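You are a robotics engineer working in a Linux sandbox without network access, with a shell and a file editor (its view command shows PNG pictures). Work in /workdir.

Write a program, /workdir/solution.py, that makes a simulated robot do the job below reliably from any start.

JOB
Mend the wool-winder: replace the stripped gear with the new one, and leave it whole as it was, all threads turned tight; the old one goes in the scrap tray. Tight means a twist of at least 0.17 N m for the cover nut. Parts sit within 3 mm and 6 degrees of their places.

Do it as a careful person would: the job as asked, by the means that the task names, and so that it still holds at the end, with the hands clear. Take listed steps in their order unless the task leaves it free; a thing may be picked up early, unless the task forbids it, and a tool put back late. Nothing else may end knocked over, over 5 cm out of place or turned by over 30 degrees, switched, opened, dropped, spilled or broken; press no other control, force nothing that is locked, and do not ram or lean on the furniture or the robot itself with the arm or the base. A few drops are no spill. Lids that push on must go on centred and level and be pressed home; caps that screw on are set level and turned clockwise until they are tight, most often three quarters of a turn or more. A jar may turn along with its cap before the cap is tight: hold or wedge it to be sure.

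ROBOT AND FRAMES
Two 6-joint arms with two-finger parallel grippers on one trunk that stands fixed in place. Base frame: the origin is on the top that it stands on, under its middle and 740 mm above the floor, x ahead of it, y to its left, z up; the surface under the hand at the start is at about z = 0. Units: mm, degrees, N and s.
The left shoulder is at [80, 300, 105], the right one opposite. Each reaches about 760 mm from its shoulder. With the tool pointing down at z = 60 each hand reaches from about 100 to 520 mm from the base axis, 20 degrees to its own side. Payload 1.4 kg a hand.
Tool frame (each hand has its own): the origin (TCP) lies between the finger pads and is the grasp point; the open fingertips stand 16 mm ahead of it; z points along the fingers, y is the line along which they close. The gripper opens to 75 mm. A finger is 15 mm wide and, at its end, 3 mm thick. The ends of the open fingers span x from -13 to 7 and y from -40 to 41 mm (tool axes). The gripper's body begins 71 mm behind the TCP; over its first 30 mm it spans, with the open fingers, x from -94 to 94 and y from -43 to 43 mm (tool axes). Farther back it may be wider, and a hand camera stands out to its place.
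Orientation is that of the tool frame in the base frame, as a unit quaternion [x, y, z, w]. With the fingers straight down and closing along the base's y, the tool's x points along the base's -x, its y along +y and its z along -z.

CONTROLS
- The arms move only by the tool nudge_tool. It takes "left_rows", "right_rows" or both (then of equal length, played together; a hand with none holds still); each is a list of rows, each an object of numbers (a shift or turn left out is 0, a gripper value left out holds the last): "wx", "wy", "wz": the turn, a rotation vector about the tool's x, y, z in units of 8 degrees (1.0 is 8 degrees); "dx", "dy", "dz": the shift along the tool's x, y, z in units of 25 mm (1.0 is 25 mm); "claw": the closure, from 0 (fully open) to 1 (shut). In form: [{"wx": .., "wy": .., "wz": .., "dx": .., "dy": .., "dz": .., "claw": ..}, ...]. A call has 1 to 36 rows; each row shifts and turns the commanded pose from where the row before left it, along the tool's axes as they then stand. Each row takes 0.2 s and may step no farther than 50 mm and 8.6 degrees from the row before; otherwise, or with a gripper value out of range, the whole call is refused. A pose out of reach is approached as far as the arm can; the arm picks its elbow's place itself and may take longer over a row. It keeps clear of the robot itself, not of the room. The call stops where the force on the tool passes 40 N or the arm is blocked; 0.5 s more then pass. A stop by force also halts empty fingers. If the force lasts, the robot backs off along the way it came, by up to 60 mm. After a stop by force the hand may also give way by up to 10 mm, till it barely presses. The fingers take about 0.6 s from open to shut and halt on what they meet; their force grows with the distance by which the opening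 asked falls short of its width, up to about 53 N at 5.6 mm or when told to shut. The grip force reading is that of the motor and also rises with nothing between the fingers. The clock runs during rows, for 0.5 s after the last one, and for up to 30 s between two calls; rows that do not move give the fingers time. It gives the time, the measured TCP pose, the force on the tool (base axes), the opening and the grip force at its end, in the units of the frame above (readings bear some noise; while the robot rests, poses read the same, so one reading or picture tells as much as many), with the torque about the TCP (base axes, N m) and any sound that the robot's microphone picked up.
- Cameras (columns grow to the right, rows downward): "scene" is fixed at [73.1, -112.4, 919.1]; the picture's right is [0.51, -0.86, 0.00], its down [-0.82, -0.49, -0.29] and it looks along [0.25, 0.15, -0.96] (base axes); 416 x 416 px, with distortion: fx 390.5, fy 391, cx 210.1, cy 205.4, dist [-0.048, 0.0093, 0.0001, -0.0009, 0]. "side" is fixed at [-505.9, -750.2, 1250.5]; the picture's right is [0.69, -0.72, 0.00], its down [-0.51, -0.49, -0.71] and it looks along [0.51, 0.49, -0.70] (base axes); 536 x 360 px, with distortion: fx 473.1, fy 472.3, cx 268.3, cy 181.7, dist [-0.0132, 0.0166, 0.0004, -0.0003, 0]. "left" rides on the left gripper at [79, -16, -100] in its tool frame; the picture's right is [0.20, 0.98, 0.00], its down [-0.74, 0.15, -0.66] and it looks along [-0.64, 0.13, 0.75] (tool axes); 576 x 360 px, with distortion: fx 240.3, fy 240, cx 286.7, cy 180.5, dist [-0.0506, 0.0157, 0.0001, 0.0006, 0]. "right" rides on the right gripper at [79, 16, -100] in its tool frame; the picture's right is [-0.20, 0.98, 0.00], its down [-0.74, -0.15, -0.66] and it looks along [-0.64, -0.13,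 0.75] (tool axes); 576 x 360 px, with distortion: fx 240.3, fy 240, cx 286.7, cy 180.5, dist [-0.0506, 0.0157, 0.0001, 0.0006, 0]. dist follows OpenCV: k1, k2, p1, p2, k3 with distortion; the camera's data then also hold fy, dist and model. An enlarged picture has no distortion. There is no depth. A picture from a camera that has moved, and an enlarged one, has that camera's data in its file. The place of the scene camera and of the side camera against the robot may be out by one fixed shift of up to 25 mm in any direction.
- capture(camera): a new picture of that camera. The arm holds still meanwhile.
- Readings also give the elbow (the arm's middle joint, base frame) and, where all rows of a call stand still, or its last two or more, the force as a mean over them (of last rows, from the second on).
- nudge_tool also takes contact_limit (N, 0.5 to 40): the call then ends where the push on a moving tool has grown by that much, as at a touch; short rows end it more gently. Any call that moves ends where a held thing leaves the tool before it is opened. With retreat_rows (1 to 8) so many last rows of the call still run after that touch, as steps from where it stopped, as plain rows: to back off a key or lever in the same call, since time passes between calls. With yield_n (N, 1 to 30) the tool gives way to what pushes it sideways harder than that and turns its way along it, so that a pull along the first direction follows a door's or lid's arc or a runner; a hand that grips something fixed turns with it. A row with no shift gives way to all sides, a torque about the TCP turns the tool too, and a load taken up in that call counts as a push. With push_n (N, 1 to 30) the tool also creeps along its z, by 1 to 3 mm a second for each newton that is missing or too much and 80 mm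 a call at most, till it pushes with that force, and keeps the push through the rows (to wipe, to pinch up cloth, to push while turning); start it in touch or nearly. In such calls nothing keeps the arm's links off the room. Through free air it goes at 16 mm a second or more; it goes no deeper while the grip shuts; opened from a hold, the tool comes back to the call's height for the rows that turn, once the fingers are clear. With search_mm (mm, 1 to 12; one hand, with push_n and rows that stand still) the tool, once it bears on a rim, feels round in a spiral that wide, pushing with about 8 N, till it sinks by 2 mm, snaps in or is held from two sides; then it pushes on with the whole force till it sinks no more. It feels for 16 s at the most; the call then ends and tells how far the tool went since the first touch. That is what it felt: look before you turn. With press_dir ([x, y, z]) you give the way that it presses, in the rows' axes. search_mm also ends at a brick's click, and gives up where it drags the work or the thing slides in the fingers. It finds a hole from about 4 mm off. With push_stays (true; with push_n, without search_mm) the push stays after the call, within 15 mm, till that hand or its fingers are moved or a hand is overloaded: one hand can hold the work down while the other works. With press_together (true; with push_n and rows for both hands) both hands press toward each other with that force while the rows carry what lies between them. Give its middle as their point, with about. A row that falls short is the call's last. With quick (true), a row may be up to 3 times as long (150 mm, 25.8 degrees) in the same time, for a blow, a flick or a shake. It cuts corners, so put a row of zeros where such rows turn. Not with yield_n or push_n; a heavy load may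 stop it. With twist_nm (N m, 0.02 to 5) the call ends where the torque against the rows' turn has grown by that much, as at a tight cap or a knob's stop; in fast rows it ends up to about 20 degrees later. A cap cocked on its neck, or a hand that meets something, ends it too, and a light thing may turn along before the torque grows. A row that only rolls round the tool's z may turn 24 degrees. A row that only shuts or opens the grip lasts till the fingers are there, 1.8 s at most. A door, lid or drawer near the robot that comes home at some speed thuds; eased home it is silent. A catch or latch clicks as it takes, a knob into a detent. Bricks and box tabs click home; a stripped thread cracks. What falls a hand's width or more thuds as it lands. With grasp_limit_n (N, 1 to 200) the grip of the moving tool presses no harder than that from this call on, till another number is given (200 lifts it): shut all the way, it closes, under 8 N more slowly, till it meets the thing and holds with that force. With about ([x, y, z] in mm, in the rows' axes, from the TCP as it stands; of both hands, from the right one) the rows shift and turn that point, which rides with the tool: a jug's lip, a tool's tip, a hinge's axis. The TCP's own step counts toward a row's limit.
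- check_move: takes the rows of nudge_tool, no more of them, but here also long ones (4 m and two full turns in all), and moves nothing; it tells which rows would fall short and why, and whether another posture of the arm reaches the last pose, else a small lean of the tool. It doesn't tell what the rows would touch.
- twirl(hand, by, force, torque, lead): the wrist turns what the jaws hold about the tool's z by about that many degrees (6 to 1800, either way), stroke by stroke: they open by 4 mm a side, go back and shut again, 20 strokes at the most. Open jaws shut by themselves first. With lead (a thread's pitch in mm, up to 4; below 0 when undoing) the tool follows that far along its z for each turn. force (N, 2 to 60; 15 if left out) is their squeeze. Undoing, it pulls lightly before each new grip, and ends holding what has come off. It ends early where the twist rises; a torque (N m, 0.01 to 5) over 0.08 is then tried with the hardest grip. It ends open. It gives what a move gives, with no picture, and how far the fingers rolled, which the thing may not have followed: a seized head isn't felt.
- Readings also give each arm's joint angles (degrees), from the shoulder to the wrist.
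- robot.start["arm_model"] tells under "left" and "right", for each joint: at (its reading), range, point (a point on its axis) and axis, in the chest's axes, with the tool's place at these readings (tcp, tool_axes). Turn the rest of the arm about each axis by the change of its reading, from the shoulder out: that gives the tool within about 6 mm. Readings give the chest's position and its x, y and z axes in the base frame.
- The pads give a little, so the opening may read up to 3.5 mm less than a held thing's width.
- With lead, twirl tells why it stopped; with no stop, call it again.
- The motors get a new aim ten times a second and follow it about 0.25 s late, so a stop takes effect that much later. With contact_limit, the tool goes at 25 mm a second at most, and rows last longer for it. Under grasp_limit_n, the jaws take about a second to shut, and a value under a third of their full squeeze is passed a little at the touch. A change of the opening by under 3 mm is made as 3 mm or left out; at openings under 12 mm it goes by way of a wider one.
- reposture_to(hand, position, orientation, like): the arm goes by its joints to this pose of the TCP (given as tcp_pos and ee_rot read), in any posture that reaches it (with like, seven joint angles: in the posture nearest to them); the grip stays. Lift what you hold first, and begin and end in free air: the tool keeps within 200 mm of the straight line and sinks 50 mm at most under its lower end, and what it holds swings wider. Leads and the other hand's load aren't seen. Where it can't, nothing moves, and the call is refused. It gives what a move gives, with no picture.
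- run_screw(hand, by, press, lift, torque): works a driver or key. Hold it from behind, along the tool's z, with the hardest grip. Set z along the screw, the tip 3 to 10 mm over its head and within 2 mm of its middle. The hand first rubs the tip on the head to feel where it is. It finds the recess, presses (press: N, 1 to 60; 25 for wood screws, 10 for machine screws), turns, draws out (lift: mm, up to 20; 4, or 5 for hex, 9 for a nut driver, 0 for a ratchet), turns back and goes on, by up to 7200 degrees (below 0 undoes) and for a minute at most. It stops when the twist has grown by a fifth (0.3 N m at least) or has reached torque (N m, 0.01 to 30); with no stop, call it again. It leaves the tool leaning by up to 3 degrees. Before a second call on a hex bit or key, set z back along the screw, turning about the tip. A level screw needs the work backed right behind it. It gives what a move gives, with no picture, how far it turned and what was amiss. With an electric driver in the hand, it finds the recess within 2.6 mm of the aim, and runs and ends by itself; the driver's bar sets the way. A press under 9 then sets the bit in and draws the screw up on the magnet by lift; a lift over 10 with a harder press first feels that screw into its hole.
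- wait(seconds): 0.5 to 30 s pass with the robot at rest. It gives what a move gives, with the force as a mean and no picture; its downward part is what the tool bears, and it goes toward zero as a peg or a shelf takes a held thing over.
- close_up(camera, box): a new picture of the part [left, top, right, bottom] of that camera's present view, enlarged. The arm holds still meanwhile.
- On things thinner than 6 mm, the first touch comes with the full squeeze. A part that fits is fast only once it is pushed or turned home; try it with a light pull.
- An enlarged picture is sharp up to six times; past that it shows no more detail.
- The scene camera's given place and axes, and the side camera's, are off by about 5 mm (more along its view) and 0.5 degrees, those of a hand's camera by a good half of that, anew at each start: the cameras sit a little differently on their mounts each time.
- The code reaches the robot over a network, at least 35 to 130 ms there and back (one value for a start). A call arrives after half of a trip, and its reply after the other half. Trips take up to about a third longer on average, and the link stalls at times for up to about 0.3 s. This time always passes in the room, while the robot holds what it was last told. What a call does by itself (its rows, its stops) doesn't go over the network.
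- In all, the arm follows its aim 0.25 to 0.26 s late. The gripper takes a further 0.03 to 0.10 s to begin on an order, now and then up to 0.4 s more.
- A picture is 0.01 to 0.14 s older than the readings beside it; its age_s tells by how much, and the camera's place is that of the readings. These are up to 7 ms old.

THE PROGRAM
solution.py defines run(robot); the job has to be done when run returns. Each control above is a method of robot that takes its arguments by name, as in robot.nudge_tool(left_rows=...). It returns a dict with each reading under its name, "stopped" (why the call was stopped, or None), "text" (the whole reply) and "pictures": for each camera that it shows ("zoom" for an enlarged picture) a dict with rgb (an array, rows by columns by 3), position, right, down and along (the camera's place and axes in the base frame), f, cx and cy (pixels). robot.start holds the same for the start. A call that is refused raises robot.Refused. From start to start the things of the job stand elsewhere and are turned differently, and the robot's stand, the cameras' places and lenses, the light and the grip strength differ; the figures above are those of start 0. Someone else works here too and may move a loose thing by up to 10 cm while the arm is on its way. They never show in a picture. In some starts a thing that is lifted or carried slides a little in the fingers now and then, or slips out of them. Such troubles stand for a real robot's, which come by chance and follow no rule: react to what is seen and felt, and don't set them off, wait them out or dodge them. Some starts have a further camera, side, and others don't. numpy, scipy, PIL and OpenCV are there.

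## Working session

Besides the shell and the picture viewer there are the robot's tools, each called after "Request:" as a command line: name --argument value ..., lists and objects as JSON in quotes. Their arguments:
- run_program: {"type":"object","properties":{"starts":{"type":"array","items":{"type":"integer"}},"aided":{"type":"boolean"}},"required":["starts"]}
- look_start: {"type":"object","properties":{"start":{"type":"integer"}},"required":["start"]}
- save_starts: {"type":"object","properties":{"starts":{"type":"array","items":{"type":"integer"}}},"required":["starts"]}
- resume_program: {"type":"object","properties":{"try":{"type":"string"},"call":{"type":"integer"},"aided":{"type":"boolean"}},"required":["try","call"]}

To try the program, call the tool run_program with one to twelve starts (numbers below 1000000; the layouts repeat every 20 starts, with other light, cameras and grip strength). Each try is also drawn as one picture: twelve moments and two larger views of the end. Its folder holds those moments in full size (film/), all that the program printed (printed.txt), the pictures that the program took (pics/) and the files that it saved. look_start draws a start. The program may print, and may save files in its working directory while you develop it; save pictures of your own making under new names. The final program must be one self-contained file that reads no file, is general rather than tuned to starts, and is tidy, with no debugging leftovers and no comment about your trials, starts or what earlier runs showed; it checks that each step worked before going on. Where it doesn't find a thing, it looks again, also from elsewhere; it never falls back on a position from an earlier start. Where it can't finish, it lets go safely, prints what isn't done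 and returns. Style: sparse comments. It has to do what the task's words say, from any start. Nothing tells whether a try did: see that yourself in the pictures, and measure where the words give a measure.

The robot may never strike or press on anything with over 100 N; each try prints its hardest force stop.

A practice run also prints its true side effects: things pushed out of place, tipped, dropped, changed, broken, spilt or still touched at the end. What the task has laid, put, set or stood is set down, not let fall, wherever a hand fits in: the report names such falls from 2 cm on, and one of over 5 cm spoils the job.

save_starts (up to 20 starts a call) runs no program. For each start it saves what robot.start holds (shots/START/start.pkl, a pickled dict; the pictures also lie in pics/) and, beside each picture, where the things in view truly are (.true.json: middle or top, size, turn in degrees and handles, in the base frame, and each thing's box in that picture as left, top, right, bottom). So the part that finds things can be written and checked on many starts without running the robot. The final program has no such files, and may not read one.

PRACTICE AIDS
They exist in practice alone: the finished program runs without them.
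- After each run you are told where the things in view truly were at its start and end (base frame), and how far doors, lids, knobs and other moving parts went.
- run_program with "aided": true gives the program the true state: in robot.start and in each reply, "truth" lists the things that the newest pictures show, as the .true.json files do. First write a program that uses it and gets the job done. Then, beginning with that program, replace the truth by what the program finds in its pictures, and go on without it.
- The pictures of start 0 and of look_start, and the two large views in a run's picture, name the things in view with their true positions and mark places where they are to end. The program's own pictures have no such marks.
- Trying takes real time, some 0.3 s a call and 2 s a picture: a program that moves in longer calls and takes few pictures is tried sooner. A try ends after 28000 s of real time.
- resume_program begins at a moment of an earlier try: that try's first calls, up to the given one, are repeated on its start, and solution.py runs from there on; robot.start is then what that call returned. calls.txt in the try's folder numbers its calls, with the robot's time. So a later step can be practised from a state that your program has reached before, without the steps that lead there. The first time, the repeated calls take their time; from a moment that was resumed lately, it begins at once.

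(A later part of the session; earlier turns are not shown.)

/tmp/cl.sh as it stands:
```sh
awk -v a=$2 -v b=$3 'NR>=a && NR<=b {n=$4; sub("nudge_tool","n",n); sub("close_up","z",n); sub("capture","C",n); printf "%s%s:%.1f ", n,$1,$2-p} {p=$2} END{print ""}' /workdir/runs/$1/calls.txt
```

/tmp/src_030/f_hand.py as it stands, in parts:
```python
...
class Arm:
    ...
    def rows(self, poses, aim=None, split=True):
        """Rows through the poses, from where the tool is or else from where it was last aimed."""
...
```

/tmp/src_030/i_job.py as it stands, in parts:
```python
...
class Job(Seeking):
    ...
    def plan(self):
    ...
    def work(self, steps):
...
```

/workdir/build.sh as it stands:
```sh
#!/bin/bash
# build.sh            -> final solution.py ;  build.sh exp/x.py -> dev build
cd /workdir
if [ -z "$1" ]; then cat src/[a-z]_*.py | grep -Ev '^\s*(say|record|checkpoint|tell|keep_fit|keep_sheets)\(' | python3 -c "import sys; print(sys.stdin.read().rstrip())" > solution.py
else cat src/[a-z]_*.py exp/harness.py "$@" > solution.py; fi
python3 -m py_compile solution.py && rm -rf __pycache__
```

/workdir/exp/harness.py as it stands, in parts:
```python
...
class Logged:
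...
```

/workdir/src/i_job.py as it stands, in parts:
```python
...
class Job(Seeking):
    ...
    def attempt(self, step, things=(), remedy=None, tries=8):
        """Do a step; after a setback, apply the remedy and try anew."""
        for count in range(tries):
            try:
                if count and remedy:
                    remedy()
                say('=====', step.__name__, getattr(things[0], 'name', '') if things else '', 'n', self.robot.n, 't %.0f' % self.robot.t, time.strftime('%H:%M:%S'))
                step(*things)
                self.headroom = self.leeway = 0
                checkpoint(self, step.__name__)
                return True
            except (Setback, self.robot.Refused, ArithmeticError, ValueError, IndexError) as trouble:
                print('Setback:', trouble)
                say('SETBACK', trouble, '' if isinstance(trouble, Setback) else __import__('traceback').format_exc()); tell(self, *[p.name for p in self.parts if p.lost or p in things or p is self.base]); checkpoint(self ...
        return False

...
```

View /workdir/pics/m.png

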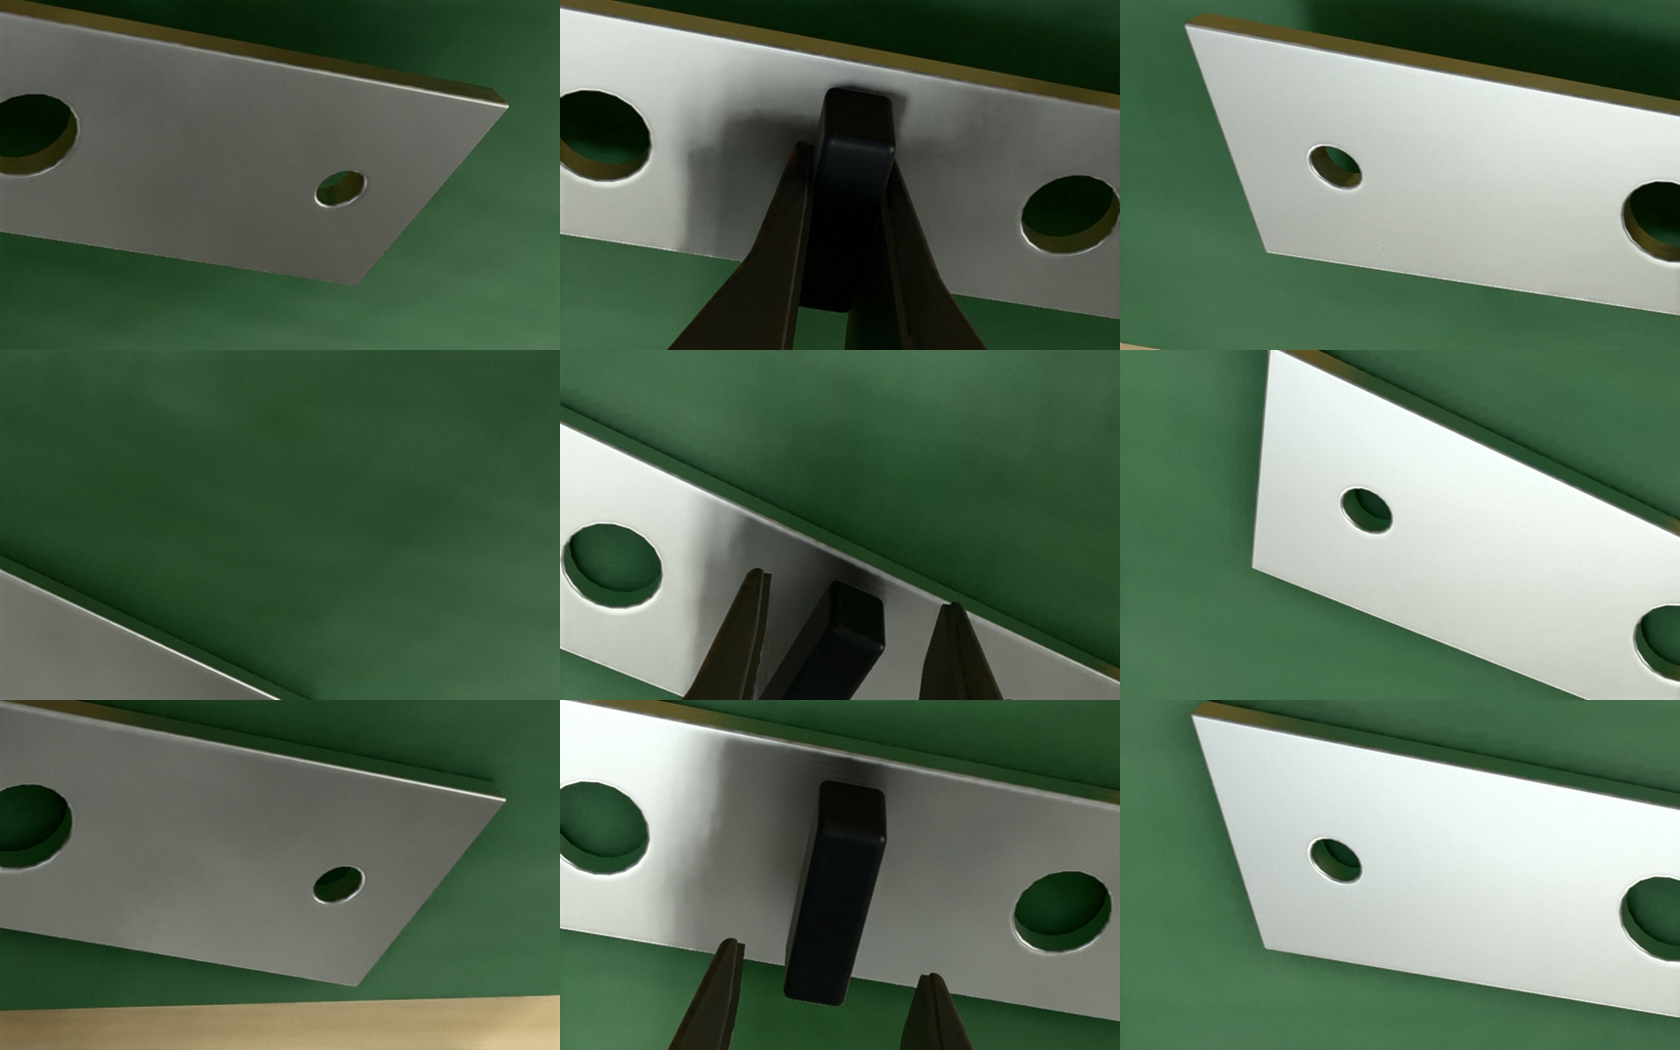

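```bash
cd /workdir && cat > solution.py <<'E'
def run(robot):
    print(robot.start['text'])
E
bash /tmp/cl.sh 030_start89 40 395; echo;  bash /tmp/cl.sh 030_start89 500 1071
```

```text
n40:1.1 n41:3.4 C42:0.0 z43:0.1 z44:0.1 z45:0.0 n46:6.2 check_move47:1.2 n48:5.2 C49:0.1 z50:0.0 z51:0.1 n52:2.4 C53:0.0 z54:0.1 z55:0.0 n56:1.6 n57:0.7 n58:2.2 n59:1.2 n60:3.5 n61:3.6 n62:3.6 n63:0.7 n64:1.0 C65:0.0 z66:0.1 z67:0.0 z68:0.1 n69:1.9 n70:3.2 n71:0.7 n72:0.8 n73:1.4 n74:1.1 n75:1.2 n76:1.2 n77:1.1 n78:1.2 n79:1.1 n80:1.8 n81:7.8 n82:1.9 n83:1.6 n84:1.6 n85:1.5 n86:5.7 z87:0.0 n88:4.5 z89:0.0 n90:1.0 n91:2.7 n92:1.2 n93:1.0 n94:1.1 z95:0.1 n96:1.2 n97:4.0 C98:0.1 z99:0.0 z100:0.1 z101:0.0 n102:1.6 check_move103:2.7 n104:6.8 C105:0.1 z106:0.0 z107:0.1 z108:0.1 n109:4.8 C110:0.1 z111:0.0 z112:0.1 z113:0.1 n114:3.9 n115:2.6 n116:1.8 n117:4.0 n118:3.9 n119:3.8 n120:0.8 n121:0.9 C122:0.1 z123:0.0 z124:0.1 z125:0.0 n126:1.9 n127:2.8 n128:0.7 n129:0.8 n130:0.7 n131:1.4 n132:1.1 n133:1.2 n134:1.2 n135:1.1 n136:1.2 n137:1.3 n138:1.6 n139:7.8 n140:2.8 n141:1.5 n142:1.6 n143:1.7 n144:7.1 z145:0.0 n146:3.9 z147:0.1 n148:1.0 n149:2.9 n150:1.3 n151:0.9 n152:1.2 z153:0.0 n154:1.2 n155:4.2 C156:0.0 z157:0.1 z158:0.1 z159:0.0 n160:1.6 n161:2.0 n162:1.1 n163:4.0 n164:1.0 n165:6.6 n166:0.9 n167:6.8 n168:0.8 n169:1.1 n170:6.6 n171:1.0 C172:0.0 z173:0.1 z174:0.0 n175:7.4 n176:0.8 n177:1.1 n178:6.6 n179:1.3 n180:6.8 n181:0.8 n182:1.1 n183:6.7 n184:1.3 C185:0.0 z186:0.1 z187:0.0 n188:7.5 n189:1.2 n190:6.7 n191:0.9 n192:6.9 n193:0.7 n194:1.4 n195:6.7 n196:0.9 C197:0.1 z198:0.0 z199:0.1 n200:7.5 n201:0.7 n202:1.2 n203:6.6 n204:0.9 n205:6.9 n206:0.7 n207:1.4 n208:6.6 n209:1.0 C210:0.0 z211:0.0 z212:0.1 n213:7.5 n214:0.8 n215:0.7 n216:1.2 n217:6.6 n218:1.0 n219:6.8 n220:0.7 n221:0.8 n222:1.3 n223:6.7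 n224:2.0 C225:0.0 z226:0.1 z227:0.0 n228:1.3 z229:0.0 n230:4.1 z231:0.1 n232:1.1 n233:2.4 n234:1.3 n235:0.9 n236:1.0 z237:0.0 n238:1.0 n239:3.7 C240:0.0 z241:0.1 z242:0.0 z243:0.1 n244:1.6 n245:2.0 n246:0.7 n247:1.1 n248:1.9 n249:1.0 n250:2.8 n251:0.9 n252:3.0 n253:0.8 n254:1.1 n255:2.8 n256:0.9 n257:3.1 n258:1.2 n259:2.7 n260:1.0 n261:3.0 n262:1.1 n263:2.8 n264:0.9 n265:3.1 n266:0.8 n267:1.1 n268:2.8 n269:0.9 n270:3.0 n271:0.8 n272:1.3 n273:2.8 n274:1.3 C275:0.0 z276:0.1 z277:0.0 z278:0.1 n279:3.8 n280:1.1 n281:3.3 n282:0.9 n283:3.0 n284:0.8 n285:1.1 n286:2.8 n287:1.0 n288:2.9 n289:0.8 n290:1.3 n291:2.8 n292:1.0 n293:2.9 n294:0.8 n295:1.2 n296:2.7 n297:1.0 n298:3.0 n299:1.3 n300:2.8 n301:0.9 n302:3.0 n303:0.8 n304:1.1 n305:3.3 n306:1.0 C307:0.0 z308:0.1 z309:0.0 z310:0.1 n311:3.8 n312:1.1 n313:2.8 n314:1.0 n315:3.0 n316:0.7 n317:1.2 n318:2.7 n319:1.3 n320:3.0 n321:0.7 n322:1.2 n323:2.8 n324:0.9 n325:3.0 n326:0.9 n327:1.1 n328:2.8 n329:0.9 n330:3.0 n331:1.2 n332:2.7 n333:1.5 n334:3.0 n335:0.7 n336:0.8 n337:1.1 n338:2.8 n339:1.0 C340:0.0 z341:0.1 z342:0.0 z343:0.1 n344:3.8 n345:0.8 n346:0.8 n347:1.3 n348:2.8 n349:1.0 n350:3.1 n351:1.2 n352:2.8 n353:0.9 n354:3.0 n355:0.9 n356:1.3 n357:2.9 n358:0.9 n359:3.0 n360:0.8 n361:1.1 n362:2.8 n363:1.0 n364:2.9 n365:1.2 n366:2.8 n367:0.9 n368:3.2 n369:1.1 n370:2.8 n371:1.0 C372:0.0 z373:0.1 z374:0.0 z375:0.1 n376:3.6 n377:1.4 n378:2.7 n379:1.0 n380:2.9 n381:0.8 n382:1.2 n383:2.7 n384:1.3 n385:3.2 n386:0.7 n387:1.2 n388:2.8 n389:1.2 n390:3.0 n391:1.1 n392:2.8 n393:2.0 C394:0.0 z395:0.1 

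n500:4.2 C501:0.0 n502:1.4 n503:2.0 C504:0.1 z505:0.0 n506:1.4 n507:3.2 z508:0.0 n509:1.1 n510:2.0 n511:0.8 n512:0.7 n513:0.8 n514:0.7 n515:1.4 n516:1.0 z517:0.0 n518:3.1 C519:0.1 n520:1.0 z521:0.0 n522:1.1 n523:2.9 n524:1.3 n525:0.7 n526:1.0 z527:0.0 n528:2.6 n529:2.6 C530:0.1 z531:0.0 n532:1.7 n533:2.0 z534:0.0 n535:1.2 n536:1.8 n537:1.3 n538:1.0 z539:0.0 n540:5.3 z541:0.0 n542:1.1 n543:2.7 n544:1.4 n545:1.0 n546:0.9 z547:0.1 n548:6.1 n549:1.0 n550:4.6 C551:0.1 z552:0.0 n553:1.5 n554:2.0 z555:0.0 n556:1.2 n557:1.9 n558:0.8 n559:1.4 n560:0.9 z561:0.1 n562:6.2 n563:0.9 C564:0.1 z565:0.0 z566:0.1 z567:1.2 n568:1.1 n569:0.7 n570:0.8 n571:0.7 C572:0.1 z573:0.0 z574:0.1 z575:0.3 n576:1.1 n577:0.8 n578:0.7 C579:0.1 z580:0.0 z581:0.1 z582:0.4 n583:4.6 n584:1.0 n585:0.9 C586:0.1 z587:0.0 z588:0.1 z589:0.5 n590:1.2 n591:4.2 C592:0.0 z593:0.1 z594:0.1 z595:0.1 n596:1.5 n597:1.9 z598:0.1 z599:0.0 z600:0.1 n601:1.2 n602:1.9 n603:0.8 n604:0.8 n605:0.7 n606:0.8 n607:1.3 n608:1.0 z609:0.0 z610:0.1 z611:0.0 n612:2.7 n613:0.8 n614:0.9 n615:0.8 n616:0.8 C617:0.0 z618:0.1 z619:0.0 z620:0.1 z621:0.6 z622:0.1 z623:0.0 n624:1.3 n625:0.7 C626:0.1 z627:0.0 z628:0.1 z629:0.0 z630:0.6 z631:0.1 z632:0.0 n633:4.6 n634:1.0 n635:1.0 C636:0.0 z637:0.1 z638:0.0 z639:0.1 z640:0.7 z641:0.0 z642:0.1 n643:1.4 n644:2.6 C645:0.1 z646:0.1 n647:1.3 n648:2.0 z649:0.1 n650:1.2 n651:1.9 n652:1.4 n653:0.9 z654:0.1 n655:4.0 n656:0.7 n657:0.8 n658:0.8 n659:0.8 C660:0.0 z661:0.1 z662:0.0 z663:0.5 n664:1.2 n665:0.7 n666:0.8 n667:0.7 C668:0.1 z669:0.0 z670:0.1 z671:0.4 n672:2.2 n673:1.4 n674:7.3 n675:1.7 n676:6.8 n677:0.9 n678:0.8 n679:1.1 n680:6.7 n681:1.6 C682:0.0 z683:0.1 z684:0.0 z685:0.1 n686:7.8 n687:0.7 n688:0.8 n689:1.3 n690:6.6 n691:1.3 n692:6.8 n693:1.1 n694:6.6 n695:1.0 C696:0.0 z697:0.1 z698:0.1 z699:0.0 n700:7.6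 n701:0.8 n702:1.4 n703:6.6 n704:0.9 n705:6.8 n706:0.8 n707:0.8 n708:1.1 n709:6.6 n710:1.0 C711:0.0 z712:0.1 z713:0.1 z714:0.0 n715:7.7 n716:0.8 n717:1.1 n718:7.4 n719:1.0 n720:6.8 n721:0.7 n722:1.2 n723:7.4 n724:1.3 C725:0.0 z726:0.1 z727:0.1 z728:0.0 n729:7.7 n730:0.8 n731:1.1 n732:6.7 n733:1.0 n734:6.8 n735:0.7 n736:0.8 n737:1.2 n738:1.2 n739:1.0 n740:0.9 n741:1.0 n742:0.7 n743:0.8 n744:0.8 n745:0.7 n746:0.8 n747:0.7 n748:0.8 n749:0.9 n750:1.0 C751:0.0 z752:0.1 z753:0.4 n754:1.2 n755:5.6 C756:0.1 z757:0.0 n758:1.4 n759:1.9 z760:0.1 n761:1.1 n762:2.0 n763:0.8 n764:0.7 n765:0.8 n766:0.8 n767:1.3 n768:1.0 z769:0.0 n770:5.2 n771:0.8 n772:0.7 n773:0.9 n774:0.8 C775:0.0 z776:0.0 z777:0.1 z778:0.0 z779:0.7 n780:1.4 n781:0.7 C782:0.1 z783:0.0 z784:0.1 z785:0.0 z786:0.8 n787:1.1 n788:0.8 n789:0.7 n790:0.8 C791:0.0 z792:0.1 z793:0.0 z794:0.1 z795:0.8 n796:1.1 n797:0.7 n798:0.8 n799:0.8 n800:0.7 C801:0.1 z802:0.0 z803:0.1 z804:0.0 z805:0.7 n806:1.2 n807:0.7 C808:0.1 z809:0.0 z810:0.1 z811:0.1 z812:0.7 n813:2.2 n814:1.2 n815:2.9 n816:1.0 n817:3.0 n818:0.7 n819:0.8 n820:1.1 n821:3.2 n822:1.3 n823:3.0 n824:0.7 n825:1.2 n826:2.8 n827:0.9 n828:3.0 n829:0.8 n830:1.1 n831:2.8 n832:0.9 n833:3.0 n834:0.8 n835:1.3 n836:3.2 n837:0.9 n838:3.0 n839:0.8 n840:1.3 n841:2.9 n842:1.0 C843:0.0 z844:0.1 z845:0.0 z846:0.1 n847:3.8 n848:1.2 n849:2.7 n850:1.3 n851:3.0 n852:1.1 n853:2.8 n854:1.0 n855:3.0 n856:0.9 n857:0.8 n858:1.1 n859:2.8 n860:0.9 n861:3.0 n862:1.2 n863:2.7 n864:1.3 n865:3.0 n866:0.7 n867:1.2 n868:2.8 n869:0.9 n870:3.2 n871:1.2 n872:2.7 n873:1.0 C874:0.0 z875:0.1 z876:0.0 z877:0.1 n878:3.9 n879:0.7 n880:0.8 n881:1.1 n882:2.8 n883:1.0 n884:2.9 n885:0.8 n886:1.1 n887:2.9 n888:1.7 n889:3.0 n890:0.7 n891:1.4 n892:2.8 n893:1.2 n894:3.0 n895:1.1 n896:2.8 n897:1.0 n898:2.9 n899:0.8 n900:1.2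 n901:2.7 n902:1.0 n903:3.0 n904:1.3 n905:2.8 n906:1.0 C907:0.0 z908:0.1 z909:0.0 z910:0.1 n911:3.8 n912:0.8 n913:1.1 n914:2.8 n915:1.0 n916:2.9 n917:0.8 n918:1.2 n919:2.8 n920:1.3 n921:3.0 n922:0.7 n923:0.8 n924:1.2 n925:2.7 n926:1.3 n927:3.2 n928:0.7 n929:1.2 n930:2.9 n931:0.9 n932:3.0 n933:1.4 n934:2.7 n935:1.3 n936:3.0 n937:0.7 n938:1.2 n939:2.8 n940:1.2 C941:0.1 z942:0.0 z943:0.1 z944:0.0 n945:4.0 n946:1.4 n947:2.7 n948:1.2 n949:2.6 n950:1.0 n951:0.7 n952:0.8 n953:0.7 n954:0.8 n955:0.7 n956:0.8 n957:0.8 n958:0.9 n959:1.0 C960:0.0 z961:0.1 z962:0.0 z963:0.1 z964:0.8 n965:1.1 n966:3.6 C967:0.1 z968:0.0 n969:1.3 n970:2.8 z971:0.0 n972:1.6 n973:2.7 n974:0.8 n975:0.7 n976:0.8 n977:0.8 n978:1.5 n979:1.0 z980:0.0 n981:5.0 n982:0.8 n983:0.7 n984:0.8 n985:0.7 C986:0.1 z987:0.1 z988:0.1 z989:0.6 n990:1.5 n991:0.8 n992:0.8 C993:0.0 z994:0.1 z995:0.0 z996:0.6 n997:3.1 n998:1.3 n999:1.4 n1000:1.2 n1001:1.1 n1002:1.2 n1003:1.3 n1004:2.4 n1005:1.0 n1006:1.1 C1007:0.1 z1008:0.0 z1009:0.1 z1010:0.7 n1011:0.9 n1012:4.2 C1013:0.0 z1014:0.1 n1015:1.2 n1016:2.7 z1017:0.1 n1018:1.0 n1019:3.2 n1020:0.7 n1021:1.6 n1022:0.9 z1023:0.1 n1024:4.3 n1025:0.8 C1026:0.0 z1027:0.1 z1028:0.1 z1029:0.0 z1030:1.0 n1031:1.0 n1032:0.7 n1033:0.8 C1034:0.0 z1035:0.1 z1036:0.0 z1037:0.1 z1038:0.9 n1039:1.0 n1040:0.8 n1041:0.7 n1042:0.8 n1043:0.8 C1044:0.0 z1045:0.1 z1046:0.0 z1047:0.1 z1048:0.9 n1049:1.1 n1050:0.8 C1051:0.1 z1052:0.0 z1053:0.1 z1054:0.0 z1055:1.0 n1056:3.1 n1057:1.2 n1058:1.1 n1059:1.2 n1060:1.2 n1061:1.1 n1062:2.2 n1063:1.4 n1064:1.1 C1065:0.1 z1066:0.0 z1067:0.1 z1068:0.0 z1069:0.9 n1070:3.5 n1071:0.9 
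```

Request:
resume_program --try "030_start89" --call 500

```text
start 89: the program ran to its end; ended at 807 s after 0 calls; force stops 1, the hardest at 80 N; side effects: none; picture: runs/031_start89/film.png
truly, at the start (base frame, mm): winder base middle [281.0, 212.0, 52.0], turned -89.0 degrees; gear cover middle [281.0, 227.0, 48.0], turned -89.0 degrees; drive gear middle [280.0, 264.0, 38.0], turned -89.0 degrees; new gear middle [264.0, -209.0, 15.0], turned -101.0 degrees; cover nut middle [279.0, 318.0, 53.0], turned -89.0 degrees; cover nut middle [282.0, 136.0, 53.0], turned -89.0 degrees; hand wheel middle [280.0, 264.0, 65.0], turned -89.0 degrees; winding cone middle [281.0, 189.0, 84.0], turned -78.0 degrees; scrap top [166.0, -118.0, 10.0], turned -113.0 degrees; winder leaflet middle [580.0, 130.0, 133.0], turned -90.0 degrees; project board middle [313.0, 38.0, 3.0], turned -92.0 degrees; scrap tray middle [166.0, -118.0, 17.0], turned -113.0 degrees
truly, at the end (base frame, mm): winder base middle [281.0, 213.0, 52.0], turned -89.0 degrees; gear cover middle [377.0, 207.0, 16.0], turned -91.0 degrees; drive gear middle [280.0, 266.0, 38.0], turned -89.0 degrees; new gear middle [264.0, -209.0, 15.0], turned -101.0 degrees; spindle gear middle [282.0, 190.0, 38.0], turned -78.0 degrees; cover nut middle [215.0, 390.0, 15.0], turned 49.0 degrees; cover nut middle [218.0, 43.0, 15.0], turned 52.0 degrees; hand wheel middle [373.0, 471.0, 19.0], turned -89.0 degrees; winding cone middle [361.0, 14.0, 44.0], turned -77.0 degrees; scrap top [166.0, -118.0, 10.0], turned -113.0 degrees; scrap tray middle [166.0, -118.0, 17.0], turned -113.0 degrees; project board middle [313.0, 39.0, 3.0], turned -92.0 degrees
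time_s: 807.3
left_tcp_pos: [208.8, 489.3, 150.1]
left_ee_rot: [-0.429, 0.903, 0.001, -0.013]
left_force: [-0.3, -0.5, -1.0]
left_wrist_torque: [-0.01, -0.02, 0.03]
left_grip_width: 28.8
left_grasp_force: 0.0
left_joint angles: [-51.2, 4.1, 0.0, 94.9, 82.3, 90.8, -0.4]
left_elbow: [84.1, 329.9, 368.0]
right_tcp_pos: [169.5, -110.8, 115.6]
right_ee_rot: [-0.502, 0.865, 0.001, 0.0]
right_force: [-0.9, 0.3, 0.5]
right_wrist_torque: [0.01, 0.01, -0.01]
right_grip_width: 0.4
right_grasp_force: 0.1
right_joint angles: [59.9, -2.0, 0.0, 108.8, 73.3, 89.9, -0.3]
right_elbow: [65.0, -291.0, 369.0]
right joints allow a turn about the tool's z of: [120.0, -120.0]
chest position: [0.1, -0.1, 104.8]
chest axes: [[1.0, 0.0, 0.0], [0.0, 1.0, 0.0], [0.0, 0.0, 1.0]]
stops so far: 1, the hardest at 80 N
```

```bash
cd /workdir && cat > solution.py <<'E'
def run(robot):
    print([l for l in robot.start['text'].split('\n') if 'joint' not in l and 'chest' not in l and 'elbow' not in l])
E
```

```text
(no output)
```

Request:
resume_program --try "030_start89" --call 145

```text
start 89: the program ran to its end; ended at 219 s after 0 calls; force stops 0; side effects: ww wheel is still touched; picture: runs/032_start89/film.png
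truly, at the start (base frame, mm): winder base middle [281.0, 212.0, 52.0], turned -89.0 degrees; gear cover middle [281.0, 227.0, 48.0], turned -89.0 degrees; drive gear middle [280.0, 264.0, 38.0], turned -89.0 degrees; new gear middle [264.0, -209.0, 15.0], turned -101.0 degrees; cover nut middle [279.0, 318.0, 53.0], turned -89.0 degrees; cover nut middle [282.0, 136.0, 53.0], turned -89.0 degrees; hand wheel middle [280.0, 264.0, 65.0], turned -89.0 degrees; winding cone middle [281.0, 189.0, 84.0], turned -78.0 degrees; scrap top [166.0, -118.0, 10.0], turned -113.0 degrees; winder leaflet middle [580.0, 130.0, 133.0], turned -90.0 degrees; project board middle [313.0, 38.0, 3.0], turned -92.0 degrees; scrap tray middle [166.0, -118.0, 17.0], turned -113.0 degrees
truly, at the end (base frame, mm): winder base middle [282.0, 213.0, 52.0], turned -89.0 degrees; gear cover middle [281.0, 228.0, 48.0], turned -89.0 degrees; drive gear middle [281.0, 265.0, 38.0], turned -89.0 degrees; new gear middle [264.0, -209.0, 15.0], turned -101.0 degrees; spindle gear middle [282.0, 190.0, 38.0], turned -78.0 degrees; cover nut middle [279.0, 319.0, 53.0], turned -89.0 degrees; cover nut middle [283.0, 137.0, 53.0], turned -89.0 degrees; hand wheel middle [284.0, 270.0, 88.0], turned -89.0 degrees; winding cone middle [361.0, 14.0, 44.0], turned -77.0 degrees; scrap top [166.0, -118.0, 10.0], turned -113.0 degrees; project board middle [314.0, 39.0, 3.0], turned -92.0 degrees; winder leaflet middle [580.0, 130.0, 133.0], turned -90.0 degrees; scrap tray middle [166.0, -118.0, 17.0], turned -113.0 degrees
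['2.46 times; it has an f, cx and cy of its own']
```

Request:
resume_program --try "030_start89" --call 428

```text
start 89: the program ran to its end; ended at 708 s after 0 calls; force stops 0; side effects: none; picture: runs/033_start89/film.png
truly, at the start (base frame, mm): winder base middle [281.0, 212.0, 52.0], turned -89.0 degrees; gear cover middle [281.0, 227.0, 48.0], turned -89.0 degrees; drive gear middle [280.0, 264.0, 38.0], turned -89.0 degrees; new gear middle [264.0, -209.0, 15.0], turned -101.0 degrees; cover nut middle [279.0, 318.0, 53.0], turned -89.0 degrees; cover nut middle [282.0, 136.0, 53.0], turned -89.0 degrees; hand wheel middle [280.0, 264.0, 65.0], turned -89.0 degrees; winding cone middle [281.0, 189.0, 84.0], turned -78.0 degrees; scrap top [166.0, -118.0, 10.0], turned -113.0 degrees; winder leaflet middle [580.0, 130.0, 133.0], turned -90.0 degrees; project board middle [313.0, 38.0, 3.0], turned -92.0 degrees; scrap tray middle [166.0, -118.0, 17.0], turned -113.0 degrees
truly, at the end (base frame, mm): winder base middle [281.0, 213.0, 52.0], turned -89.0 degrees; gear cover middle [368.0, 209.0, 16.0], turned -89.0 degrees; drive gear middle [280.0, 266.0, 38.0], turned -89.0 degrees; new gear middle [264.0, -209.0, 15.0], turned -101.0 degrees; spindle gear middle [282.0, 190.0, 38.0], turned -78.0 degrees; cover nut middle [215.0, 390.0, 15.0], turned 49.0 degrees; cover nut middle [218.0, 43.0, 15.0], turned 51.0 degrees; hand wheel middle [373.0, 471.0, 19.0], turned -89.0 degrees; winding cone middle [361.0, 14.0, 44.0], turned -77.0 degrees; stripped gear middle [281.0, 220.0, 29.0], turned -81.0 degrees; scrap top [166.0, -118.0, 10.0], turned -113.0 degrees; project board middle [314.0, 39.0, 3.0], turned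 -92.0 degrees; winder leaflet middle [580.0, 130.0, 133.0], turned -90.0 degrees; scrap tray middle [166.0, -118.0, 17.0], turned -113.0 degrees
['time_s: 708.2', 'left_tcp_pos: [375.6, 208.0, 70.1]', 'left_ee_rot: [-0.015, 1.0, 0.001, -0.004]', 'left_force: [-1.9, 0.3, -1.3]', 'left_wrist_torque: [-0.01, -0.04, 0.02]', 'left_grip_width: 23.0', 'left_grasp_force: 0.0', 'right_tcp_pos: [212.4, -489.6, 148.8]', 'right_ee_rot: [0.416, 0.909, -0.009, -0.007]', 'right_force: [-0.8, -0.1, 0.1]', 'right_wrist_torque: [0.02, 0.0, 0.0]', 'right_grip_width: 0.4', 'right_grasp_force: 0.1']
```

Request:
resume_program --try "030_start89" --call 465

```text
start 89: the program ran to its end; ended at 760 s after 0 calls; force stops 0; side effects: none; picture: runs/034_start89/film.png
truly, at the start (base frame, mm): winder base middle [281.0, 212.0, 52.0], turned -89.0 degrees; gear cover middle [281.0, 227.0, 48.0], turned -89.0 degrees; drive gear middle [280.0, 264.0, 38.0], turned -89.0 degrees; new gear middle [264.0, -209.0, 15.0], turned -101.0 degrees; cover nut middle [279.0, 318.0, 53.0], turned -89.0 degrees; cover nut middle [282.0, 136.0, 53.0], turned -89.0 degrees; hand wheel middle [280.0, 264.0, 65.0], turned -89.0 degrees; winding cone middle [281.0, 189.0, 84.0], turned -78.0 degrees; scrap top [166.0, -118.0, 10.0], turned -113.0 degrees; winder leaflet middle [580.0, 130.0, 133.0], turned -90.0 degrees; project board middle [313.0, 38.0, 3.0], turned -92.0 degrees; scrap tray middle [166.0, -118.0, 17.0], turned -113.0 degrees
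truly, at the end (base frame, mm): winder base middle [281.0, 213.0, 52.0], turned -89.0 degrees; gear cover middle [368.0, 209.0, 16.0], turned -89.0 degrees; drive gear middle [280.0, 266.0, 38.0], turned -89.0 degrees; new gear middle [264.0, -209.0, 15.0], turned -101.0 degrees; spindle gear middle [282.0, 190.0, 38.0], turned -78.0 degrees; cover nut middle [215.0, 390.0, 15.0], turned 49.0 degrees; cover nut middle [218.0, 43.0, 15.0], turned 51.0 degrees; hand wheel middle [373.0, 471.0, 19.0], turned -89.0 degrees; winding cone middle [361.0, 14.0, 44.0], turned -77.0 degrees; stripped gear middle [281.0, 220.0, 29.0], turned -81.0 degrees; scrap top [166.0, -118.0, 10.0], turned -113.0 degrees; winder leaflet middle [580.0, 130.0, 133.0], turned -90.0 degrees; project board middle [314.0, 39.0, 3.0], turned -92.0 degrees; scrap tray middle [166.0, -118.0, 17.0], turned -113.0 degrees
['time_s: 759.6', 'left_tcp_pos: [399.2, 208.9, 61.6]', 'left_ee_rot: [0.136, 0.99, -0.002, 0.029]', 'left_force: [0.2, -0.2, -1.2]', 'left_wrist_torque: [-0.01, -0.03, 0.03]', 'left_grip_width: 0.0', 'left_grasp_force: 21.7', 'right_tcp_pos: [210.5, -487.4, 149.2]', 'right_ee_rot: [0.42, 0.907, -0.012, -0.007]', 'right_force: [-0.3, -0.8, 0.5]', 'right_wrist_torque: [0.02, 0.0, 0.0]', 'right_grip_width: 0.4', 'right_grasp_force: 0.1']
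```

Request:
resume_program --try "030_start89" --call 499

```text
start 89: the program ran to its end; ended at 807 s after 0 calls; force stops 0; side effects: none; picture: runs/035_start89/film.png
truly, at the start (base frame, mm): winder base middle [281.0, 212.0, 52.0], turned -89.0 degrees; gear cover middle [281.0, 227.0, 48.0], turned -89.0 degrees; drive gear middle [280.0, 264.0, 38.0], turned -89.0 degrees; new gear middle [264.0, -209.0, 15.0], turned -101.0 degrees; cover nut middle [279.0, 318.0, 53.0], turned -89.0 degrees; cover nut middle [282.0, 136.0, 53.0], turned -89.0 degrees; hand wheel middle [280.0, 264.0, 65.0], turned -89.0 degrees; winding cone middle [281.0, 189.0, 84.0], turned -78.0 degrees; scrap top [166.0, -118.0, 10.0], turned -113.0 degrees; winder leaflet middle [580.0, 130.0, 133.0], turned -90.0 degrees; project board middle [313.0, 38.0, 3.0], turned -92.0 degrees; scrap tray middle [166.0, -118.0, 17.0], turned -113.0 degrees
truly, at the end (base frame, mm): winder base middle [281.0, 213.0, 52.0], turned -89.0 degrees; gear cover middle [368.0, 209.0, 16.0], turned -89.0 degrees; drive gear middle [280.0, 266.0, 38.0], turned -89.0 degrees; new gear middle [264.0, -209.0, 15.0], turned -101.0 degrees; spindle gear middle [282.0, 190.0, 38.0], turned -78.0 degrees; cover nut middle [215.0, 390.0, 15.0], turned 49.0 degrees; cover nut middle [218.0, 43.0, 15.0], turned 51.0 degrees; hand wheel middle [373.0, 471.0, 19.0], turned -89.0 degrees; winding cone middle [361.0, 14.0, 44.0], turned -77.0 degrees; stripped gear middle [281.0, 220.0, 29.0], turned -81.0 degrees; scrap top [166.0, -118.0, 10.0], turned -113.0 degrees; scrap tray middle [166.0, -118.0, 17.0], turned -113.0 degrees
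['time_s: 807.3', 'left_tcp_pos: [208.2, 489.9, 139.8]', 'left_ee_rot: [-0.428, 0.904, 0.001, -0.015]', 'left_force: [1.3, 0.8, 0.0]', 'left_wrist_torque: [-0.01, 0.0, 0.04]', 'left_grip_width: 29.2', 'left_grasp_force: 0.0', 'right_tcp_pos: [210.5, -486.8, 148.9]', 'right_ee_rot: [0.419, 0.908, -0.012, -0.007]', 'right_force: [-0.3, -0.9, 0.5]', 'right_wrist_torque: [0.03, 0.0, 0.0]', 'right_grip_width: 0.4', 'right_grasp_force: 0.1']
```

```bash
cd /workdir; grep -l "stops so far" runs/*/printed.txt; python3 - <<'E'
import pickle,glob
for f in sorted(glob.glob('/workdir/runs/*/log.pkl')):
    L=[]
    with open(f,'rb') as h:
        while True:
            try: L.append(pickle.load(h))
            except Exception: break
    last=None
    for l in L:
        t=l['rep'].get('text','')
        s=[x for x in t.split('\n') if 'stops so far' in x]
        if s and s!=last:
            last=s; kw=l['kw']; rows=kw.get('left_rows') or kw.get('right_rows') or []
            print(f.split('/')[-2],l['n'],s[0][13:],len(rows),'claw' if rows and 'claw' in rows[0] else '',{k:v for k,v in kw.items() if 'rows' not in k},(l['rep'].get('stopped') or '')[:75])
E
```

```text
runs/031_start89/printed.txtTraceback (most recent call last):
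  File "<stdin>", line 10, in <module>
TypeError: list indices must be integers or slices, not str
```

```bash
cd /workdir; cat > /tmp/fs.py <<'E'
import pickle,glob,sys
for f in sorted(glob.glob('/workdir/runs/%s*/log.pkl'%(sys.argv[1] if sys.argv[1:] else ''))):
    L=[]
    with open(f,'rb') as h:
        while True:
            try: L.append(pickle.load(h))
            except Exception: break
    last=None
    for l in L:
        if not isinstance(l,dict) or 'rep' not in l: continue
        t=l['rep'].get('text','')
        s=[x for x in t.split('\n') if 'stops so far' in x]
        if s and s!=last:
            last=s; kw=l['kw']; rows=kw.get('left_rows') or kw.get('right_rows') or []
            print(f.split('/')[-2],l['n'],s[0][13:],len(rows),'claw' if rows and 'claw' in rows[0] else '',{k:v for k,v in kw.items() if 'rows' not in k},(l['rep'].get('stopped') or '')[:95])
E
python3 /tmp/fs.py; wc -l runs/031_start89/calls.txt
```

```text
014_start25 205  1, the hardest at 62 N 2  {} stopped in row 2 (left hand): the force on the tool passed its limit at 62 N (the readings are 
014_start25 211  2, the hardest at 62 N 2  {} stopped in row 2 (left hand): the force on the tool passed its limit at 57 N (the readings are 
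014_start25 217  3, the hardest at 62 N 2  {} stopped in row 2 (left hand): the force on the tool passed its limit at 47 N (the readings are 
014_start25 223  4, the hardest at 62 N 2  {} stopped in row 2 (left hand): the force on the tool passed its limit at 55 N (the readings are 
014_start25 229  5, the hardest at 62 N 2  {} stopped in row 2 (left hand): the force on the tool passed its limit at 48 N (the readings are 
014_start25 233  6, the hardest at 62 N 3  {} stopped in row 3 (left hand): the force on the tool passed its limit at 41 N (the readings are 
014_start25 237  7, the hardest at 62 N 3  {} stopped in row 3 (left hand): the force on the tool passed its limit at 43 N (the readings are 
014_start25 243  8, the hardest at 62 N 2  {} stopped in row 2 (left hand): the force on the tool passed its limit at 48 N (the readings are 
014_start25 249  9, the hardest at 62 N 2  {} stopped in row 2 (left hand): the force on the tool passed its limit at 60 N (the readings are 
014_start25 255  10, the hardest at 62 N 2  {} stopped in row 2 (left hand): the force on the tool passed its limit at 58 N (the readings are 
014_start29 116  1, the hardest at 40 N 1 claw {'grasp_limit_n': 200} stopped in row 1 (right hand): the force on the tool passed its limit at 40 N (the readings are
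026_start152 499  1, the hardest at 40 N 15  {} stopped in row 6 (right hand): the force on the tool passed its limit at 40 N (the readings are
026_start152 501  2, the hardest at 40 N 5  {} stopped in row 4 (right hand): the force on the tool passed its limit at 40 N (the readings are
026_start153 143  1, the hardest at 40 N 26  {} stopped in row 24 (right hand): the force on the tool passed its limit at 40 N (the readings ar
026_start153 263  2, the hardest at 40 N 22  {} stopped in row 22 (right hand): the force on the tool passed its limit at 40 N (the readings ar
026_start153 540  3, the hardest at 40 N 21  {} stopped in row 18 (right hand): the force on the tool passed its limit at 40 N (the readings ar
026_start153 548  4, the hardest at 40 N 5  {} stopped in row 3 (right hand): the force on the tool passed its limit at 40 N (the readings are
500 runs/031_start89/calls.txt
```

Request:
resume_program --try "031_start89" --call 432

```text
start 89: the program ran to its end; ended at 712 s after 0 calls; force stops 0; side effects: none; picture: runs/036_start89/film.png
truly, at the start (base frame, mm): winder base middle [281.0, 212.0, 52.0], turned -89.0 degrees; gear cover middle [281.0, 227.0, 48.0], turned -89.0 degrees; drive gear middle [280.0, 264.0, 38.0], turned -89.0 degrees; new gear middle [264.0, -209.0, 15.0], turned -101.0 degrees; cover nut middle [279.0, 318.0, 53.0], turned -89.0 degrees; cover nut middle [282.0, 136.0, 53.0], turned -89.0 degrees; hand wheel middle [280.0, 264.0, 65.0], turned -89.0 degrees; winding cone middle [281.0, 189.0, 84.0], turned -78.0 degrees; scrap top [166.0, -118.0, 10.0], turned -113.0 degrees; winder leaflet middle [580.0, 130.0, 133.0], turned -90.0 degrees; project board middle [313.0, 38.0, 3.0], turned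 -92.0 degrees; scrap tray middle [166.0, -118.0, 17.0], turned -113.0 degrees
truly, at the end (base frame, mm): winder base middle [281.0, 213.0, 52.0], turned -89.0 degrees; gear cover middle [368.0, 209.0, 16.0], turned -89.0 degrees; drive gear middle [280.0, 266.0, 38.0], turned -89.0 degrees; new gear middle [264.0, -209.0, 15.0], turned -101.0 degrees; spindle gear middle [282.0, 190.0, 38.0], turned -78.0 degrees; cover nut middle [215.0, 390.0, 15.0], turned 49.0 degrees; cover nut middle [218.0, 43.0, 15.0], turned 51.0 degrees; hand wheel middle [373.0, 471.0, 19.0], turned -89.0 degrees; winding cone middle [361.0, 14.0, 44.0], turned -77.0 degrees; stripped gear middle [281.0, 220.0, 29.0], turned -81.0 degrees; scrap top [166.0, -118.0, 10.0], turned -113.0 degrees; project board middle [314.0, 39.0, 3.0], turned -92.0 degrees; winder leaflet middle [580.0, 130.0, 133.0], turned -90.0 degrees; scrap tray middle [166.0, -118.0, 17.0], turned -113.0 degrees
['time_s: 711.5', 'left_tcp_pos: [376.4, 207.9, 70.9]', 'left_ee_rot: [-0.015, 1.0, 0.0, -0.003]', 'left_force: [-0.5, -0.2, -1.0]', 'left_mean force: [-0.65, -0.06, -0.27]', 'left_wrist_torque: [0.0, 0.0, -0.01]', 'left_grip_width: 33.1', 'left_grasp_force: 0.0', 'right_tcp_pos: [212.3, -489.7, 148.7]', 'right_ee_rot: [0.416, 0.909, -0.009, -0.007]', 'right_force: [0.6, 0.0, 0.0]', 'right_mean force: [0.29, 0.05, 0.02]', 'right_wrist_torque: [0.0, 0.03, 0.02]', 'right_grip_width: 0.4', 'right_grasp_force: 0.0']
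```

```bash
cd /workdir; for r in $(ls runs | cut -c1-3 | sort -u); do n=$(ls -d runs/${r}_* | wc -l); if [ $n -ge 6 ]; then echo "== $r ($n)"; cat runs/${r}_*/printed.txt | grep Setback | sort | uniq -c | sort -rn | head -7 | tr '\n' ';' | sed 's/  */ /g; s/Setback: //g'; echo; fi; done
```

```text
== 013 (12)
 40 a camera does not show its fingertips; 10 the hand was stopped on its way;
== 014 (12)
 12 the cover nut is not where it was; 10 the hand was stopped on its way; 10 the cover nut has shifted in the fingers; 6 the fingers have missed the cover nut; 2 the cover nut is not to be seen; 2 the cover nut does not come off; 2 the cover has shifted in the fingers;
== 015 (12)
 7 the hands have no room at the cover nut; 7 the hands have no room at the cone; 7 the fingers have missed the stripped gear; 6 the fingers have missed the cover nut; 5 the cover nut is caught; 2 the cover nut does not stand upright yet; 1 there is no room for the stripped gear;
== 018 (12)
 9 the winder is not to be seen; 2 the cover is not to be seen; 1 the stripped gear has slipped out; 1 the cover is not where it was; 1 the cover has slipped out;
== 019 (12)
 7 the stripped gear has slipped out; 6 the new gear has slipped out; 6 the hand wheel has slipped out; 5 the hand wheel does not come to stand at its place; 5 the hand has no room to turn the cover nut; 5 the cover has slipped out; 4 the hand was stopped on its way;
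== 020 (12)

== 025 (12)
 6 the hand was stopped on its way; 1 the cover has slipped out;
== 026 (6)

== 028 (12)

== 030 (12)
 3 the new gear is not where it was; 2 the hand wheel has slipped out; 1 the new gear lies too far off; 1 the fingers have missed the hand wheel; 1 the cover does not stand upright yet;
```

```bash
cd /workdir; cat > exp/quiet.py <<'E'


def run(robot):
    job = Job(Logged(robot))
    job.work(job.plan())
tell = lambda *a, **k: None
E
./build.sh exp/quiet.py
```

```text
(no output)
```

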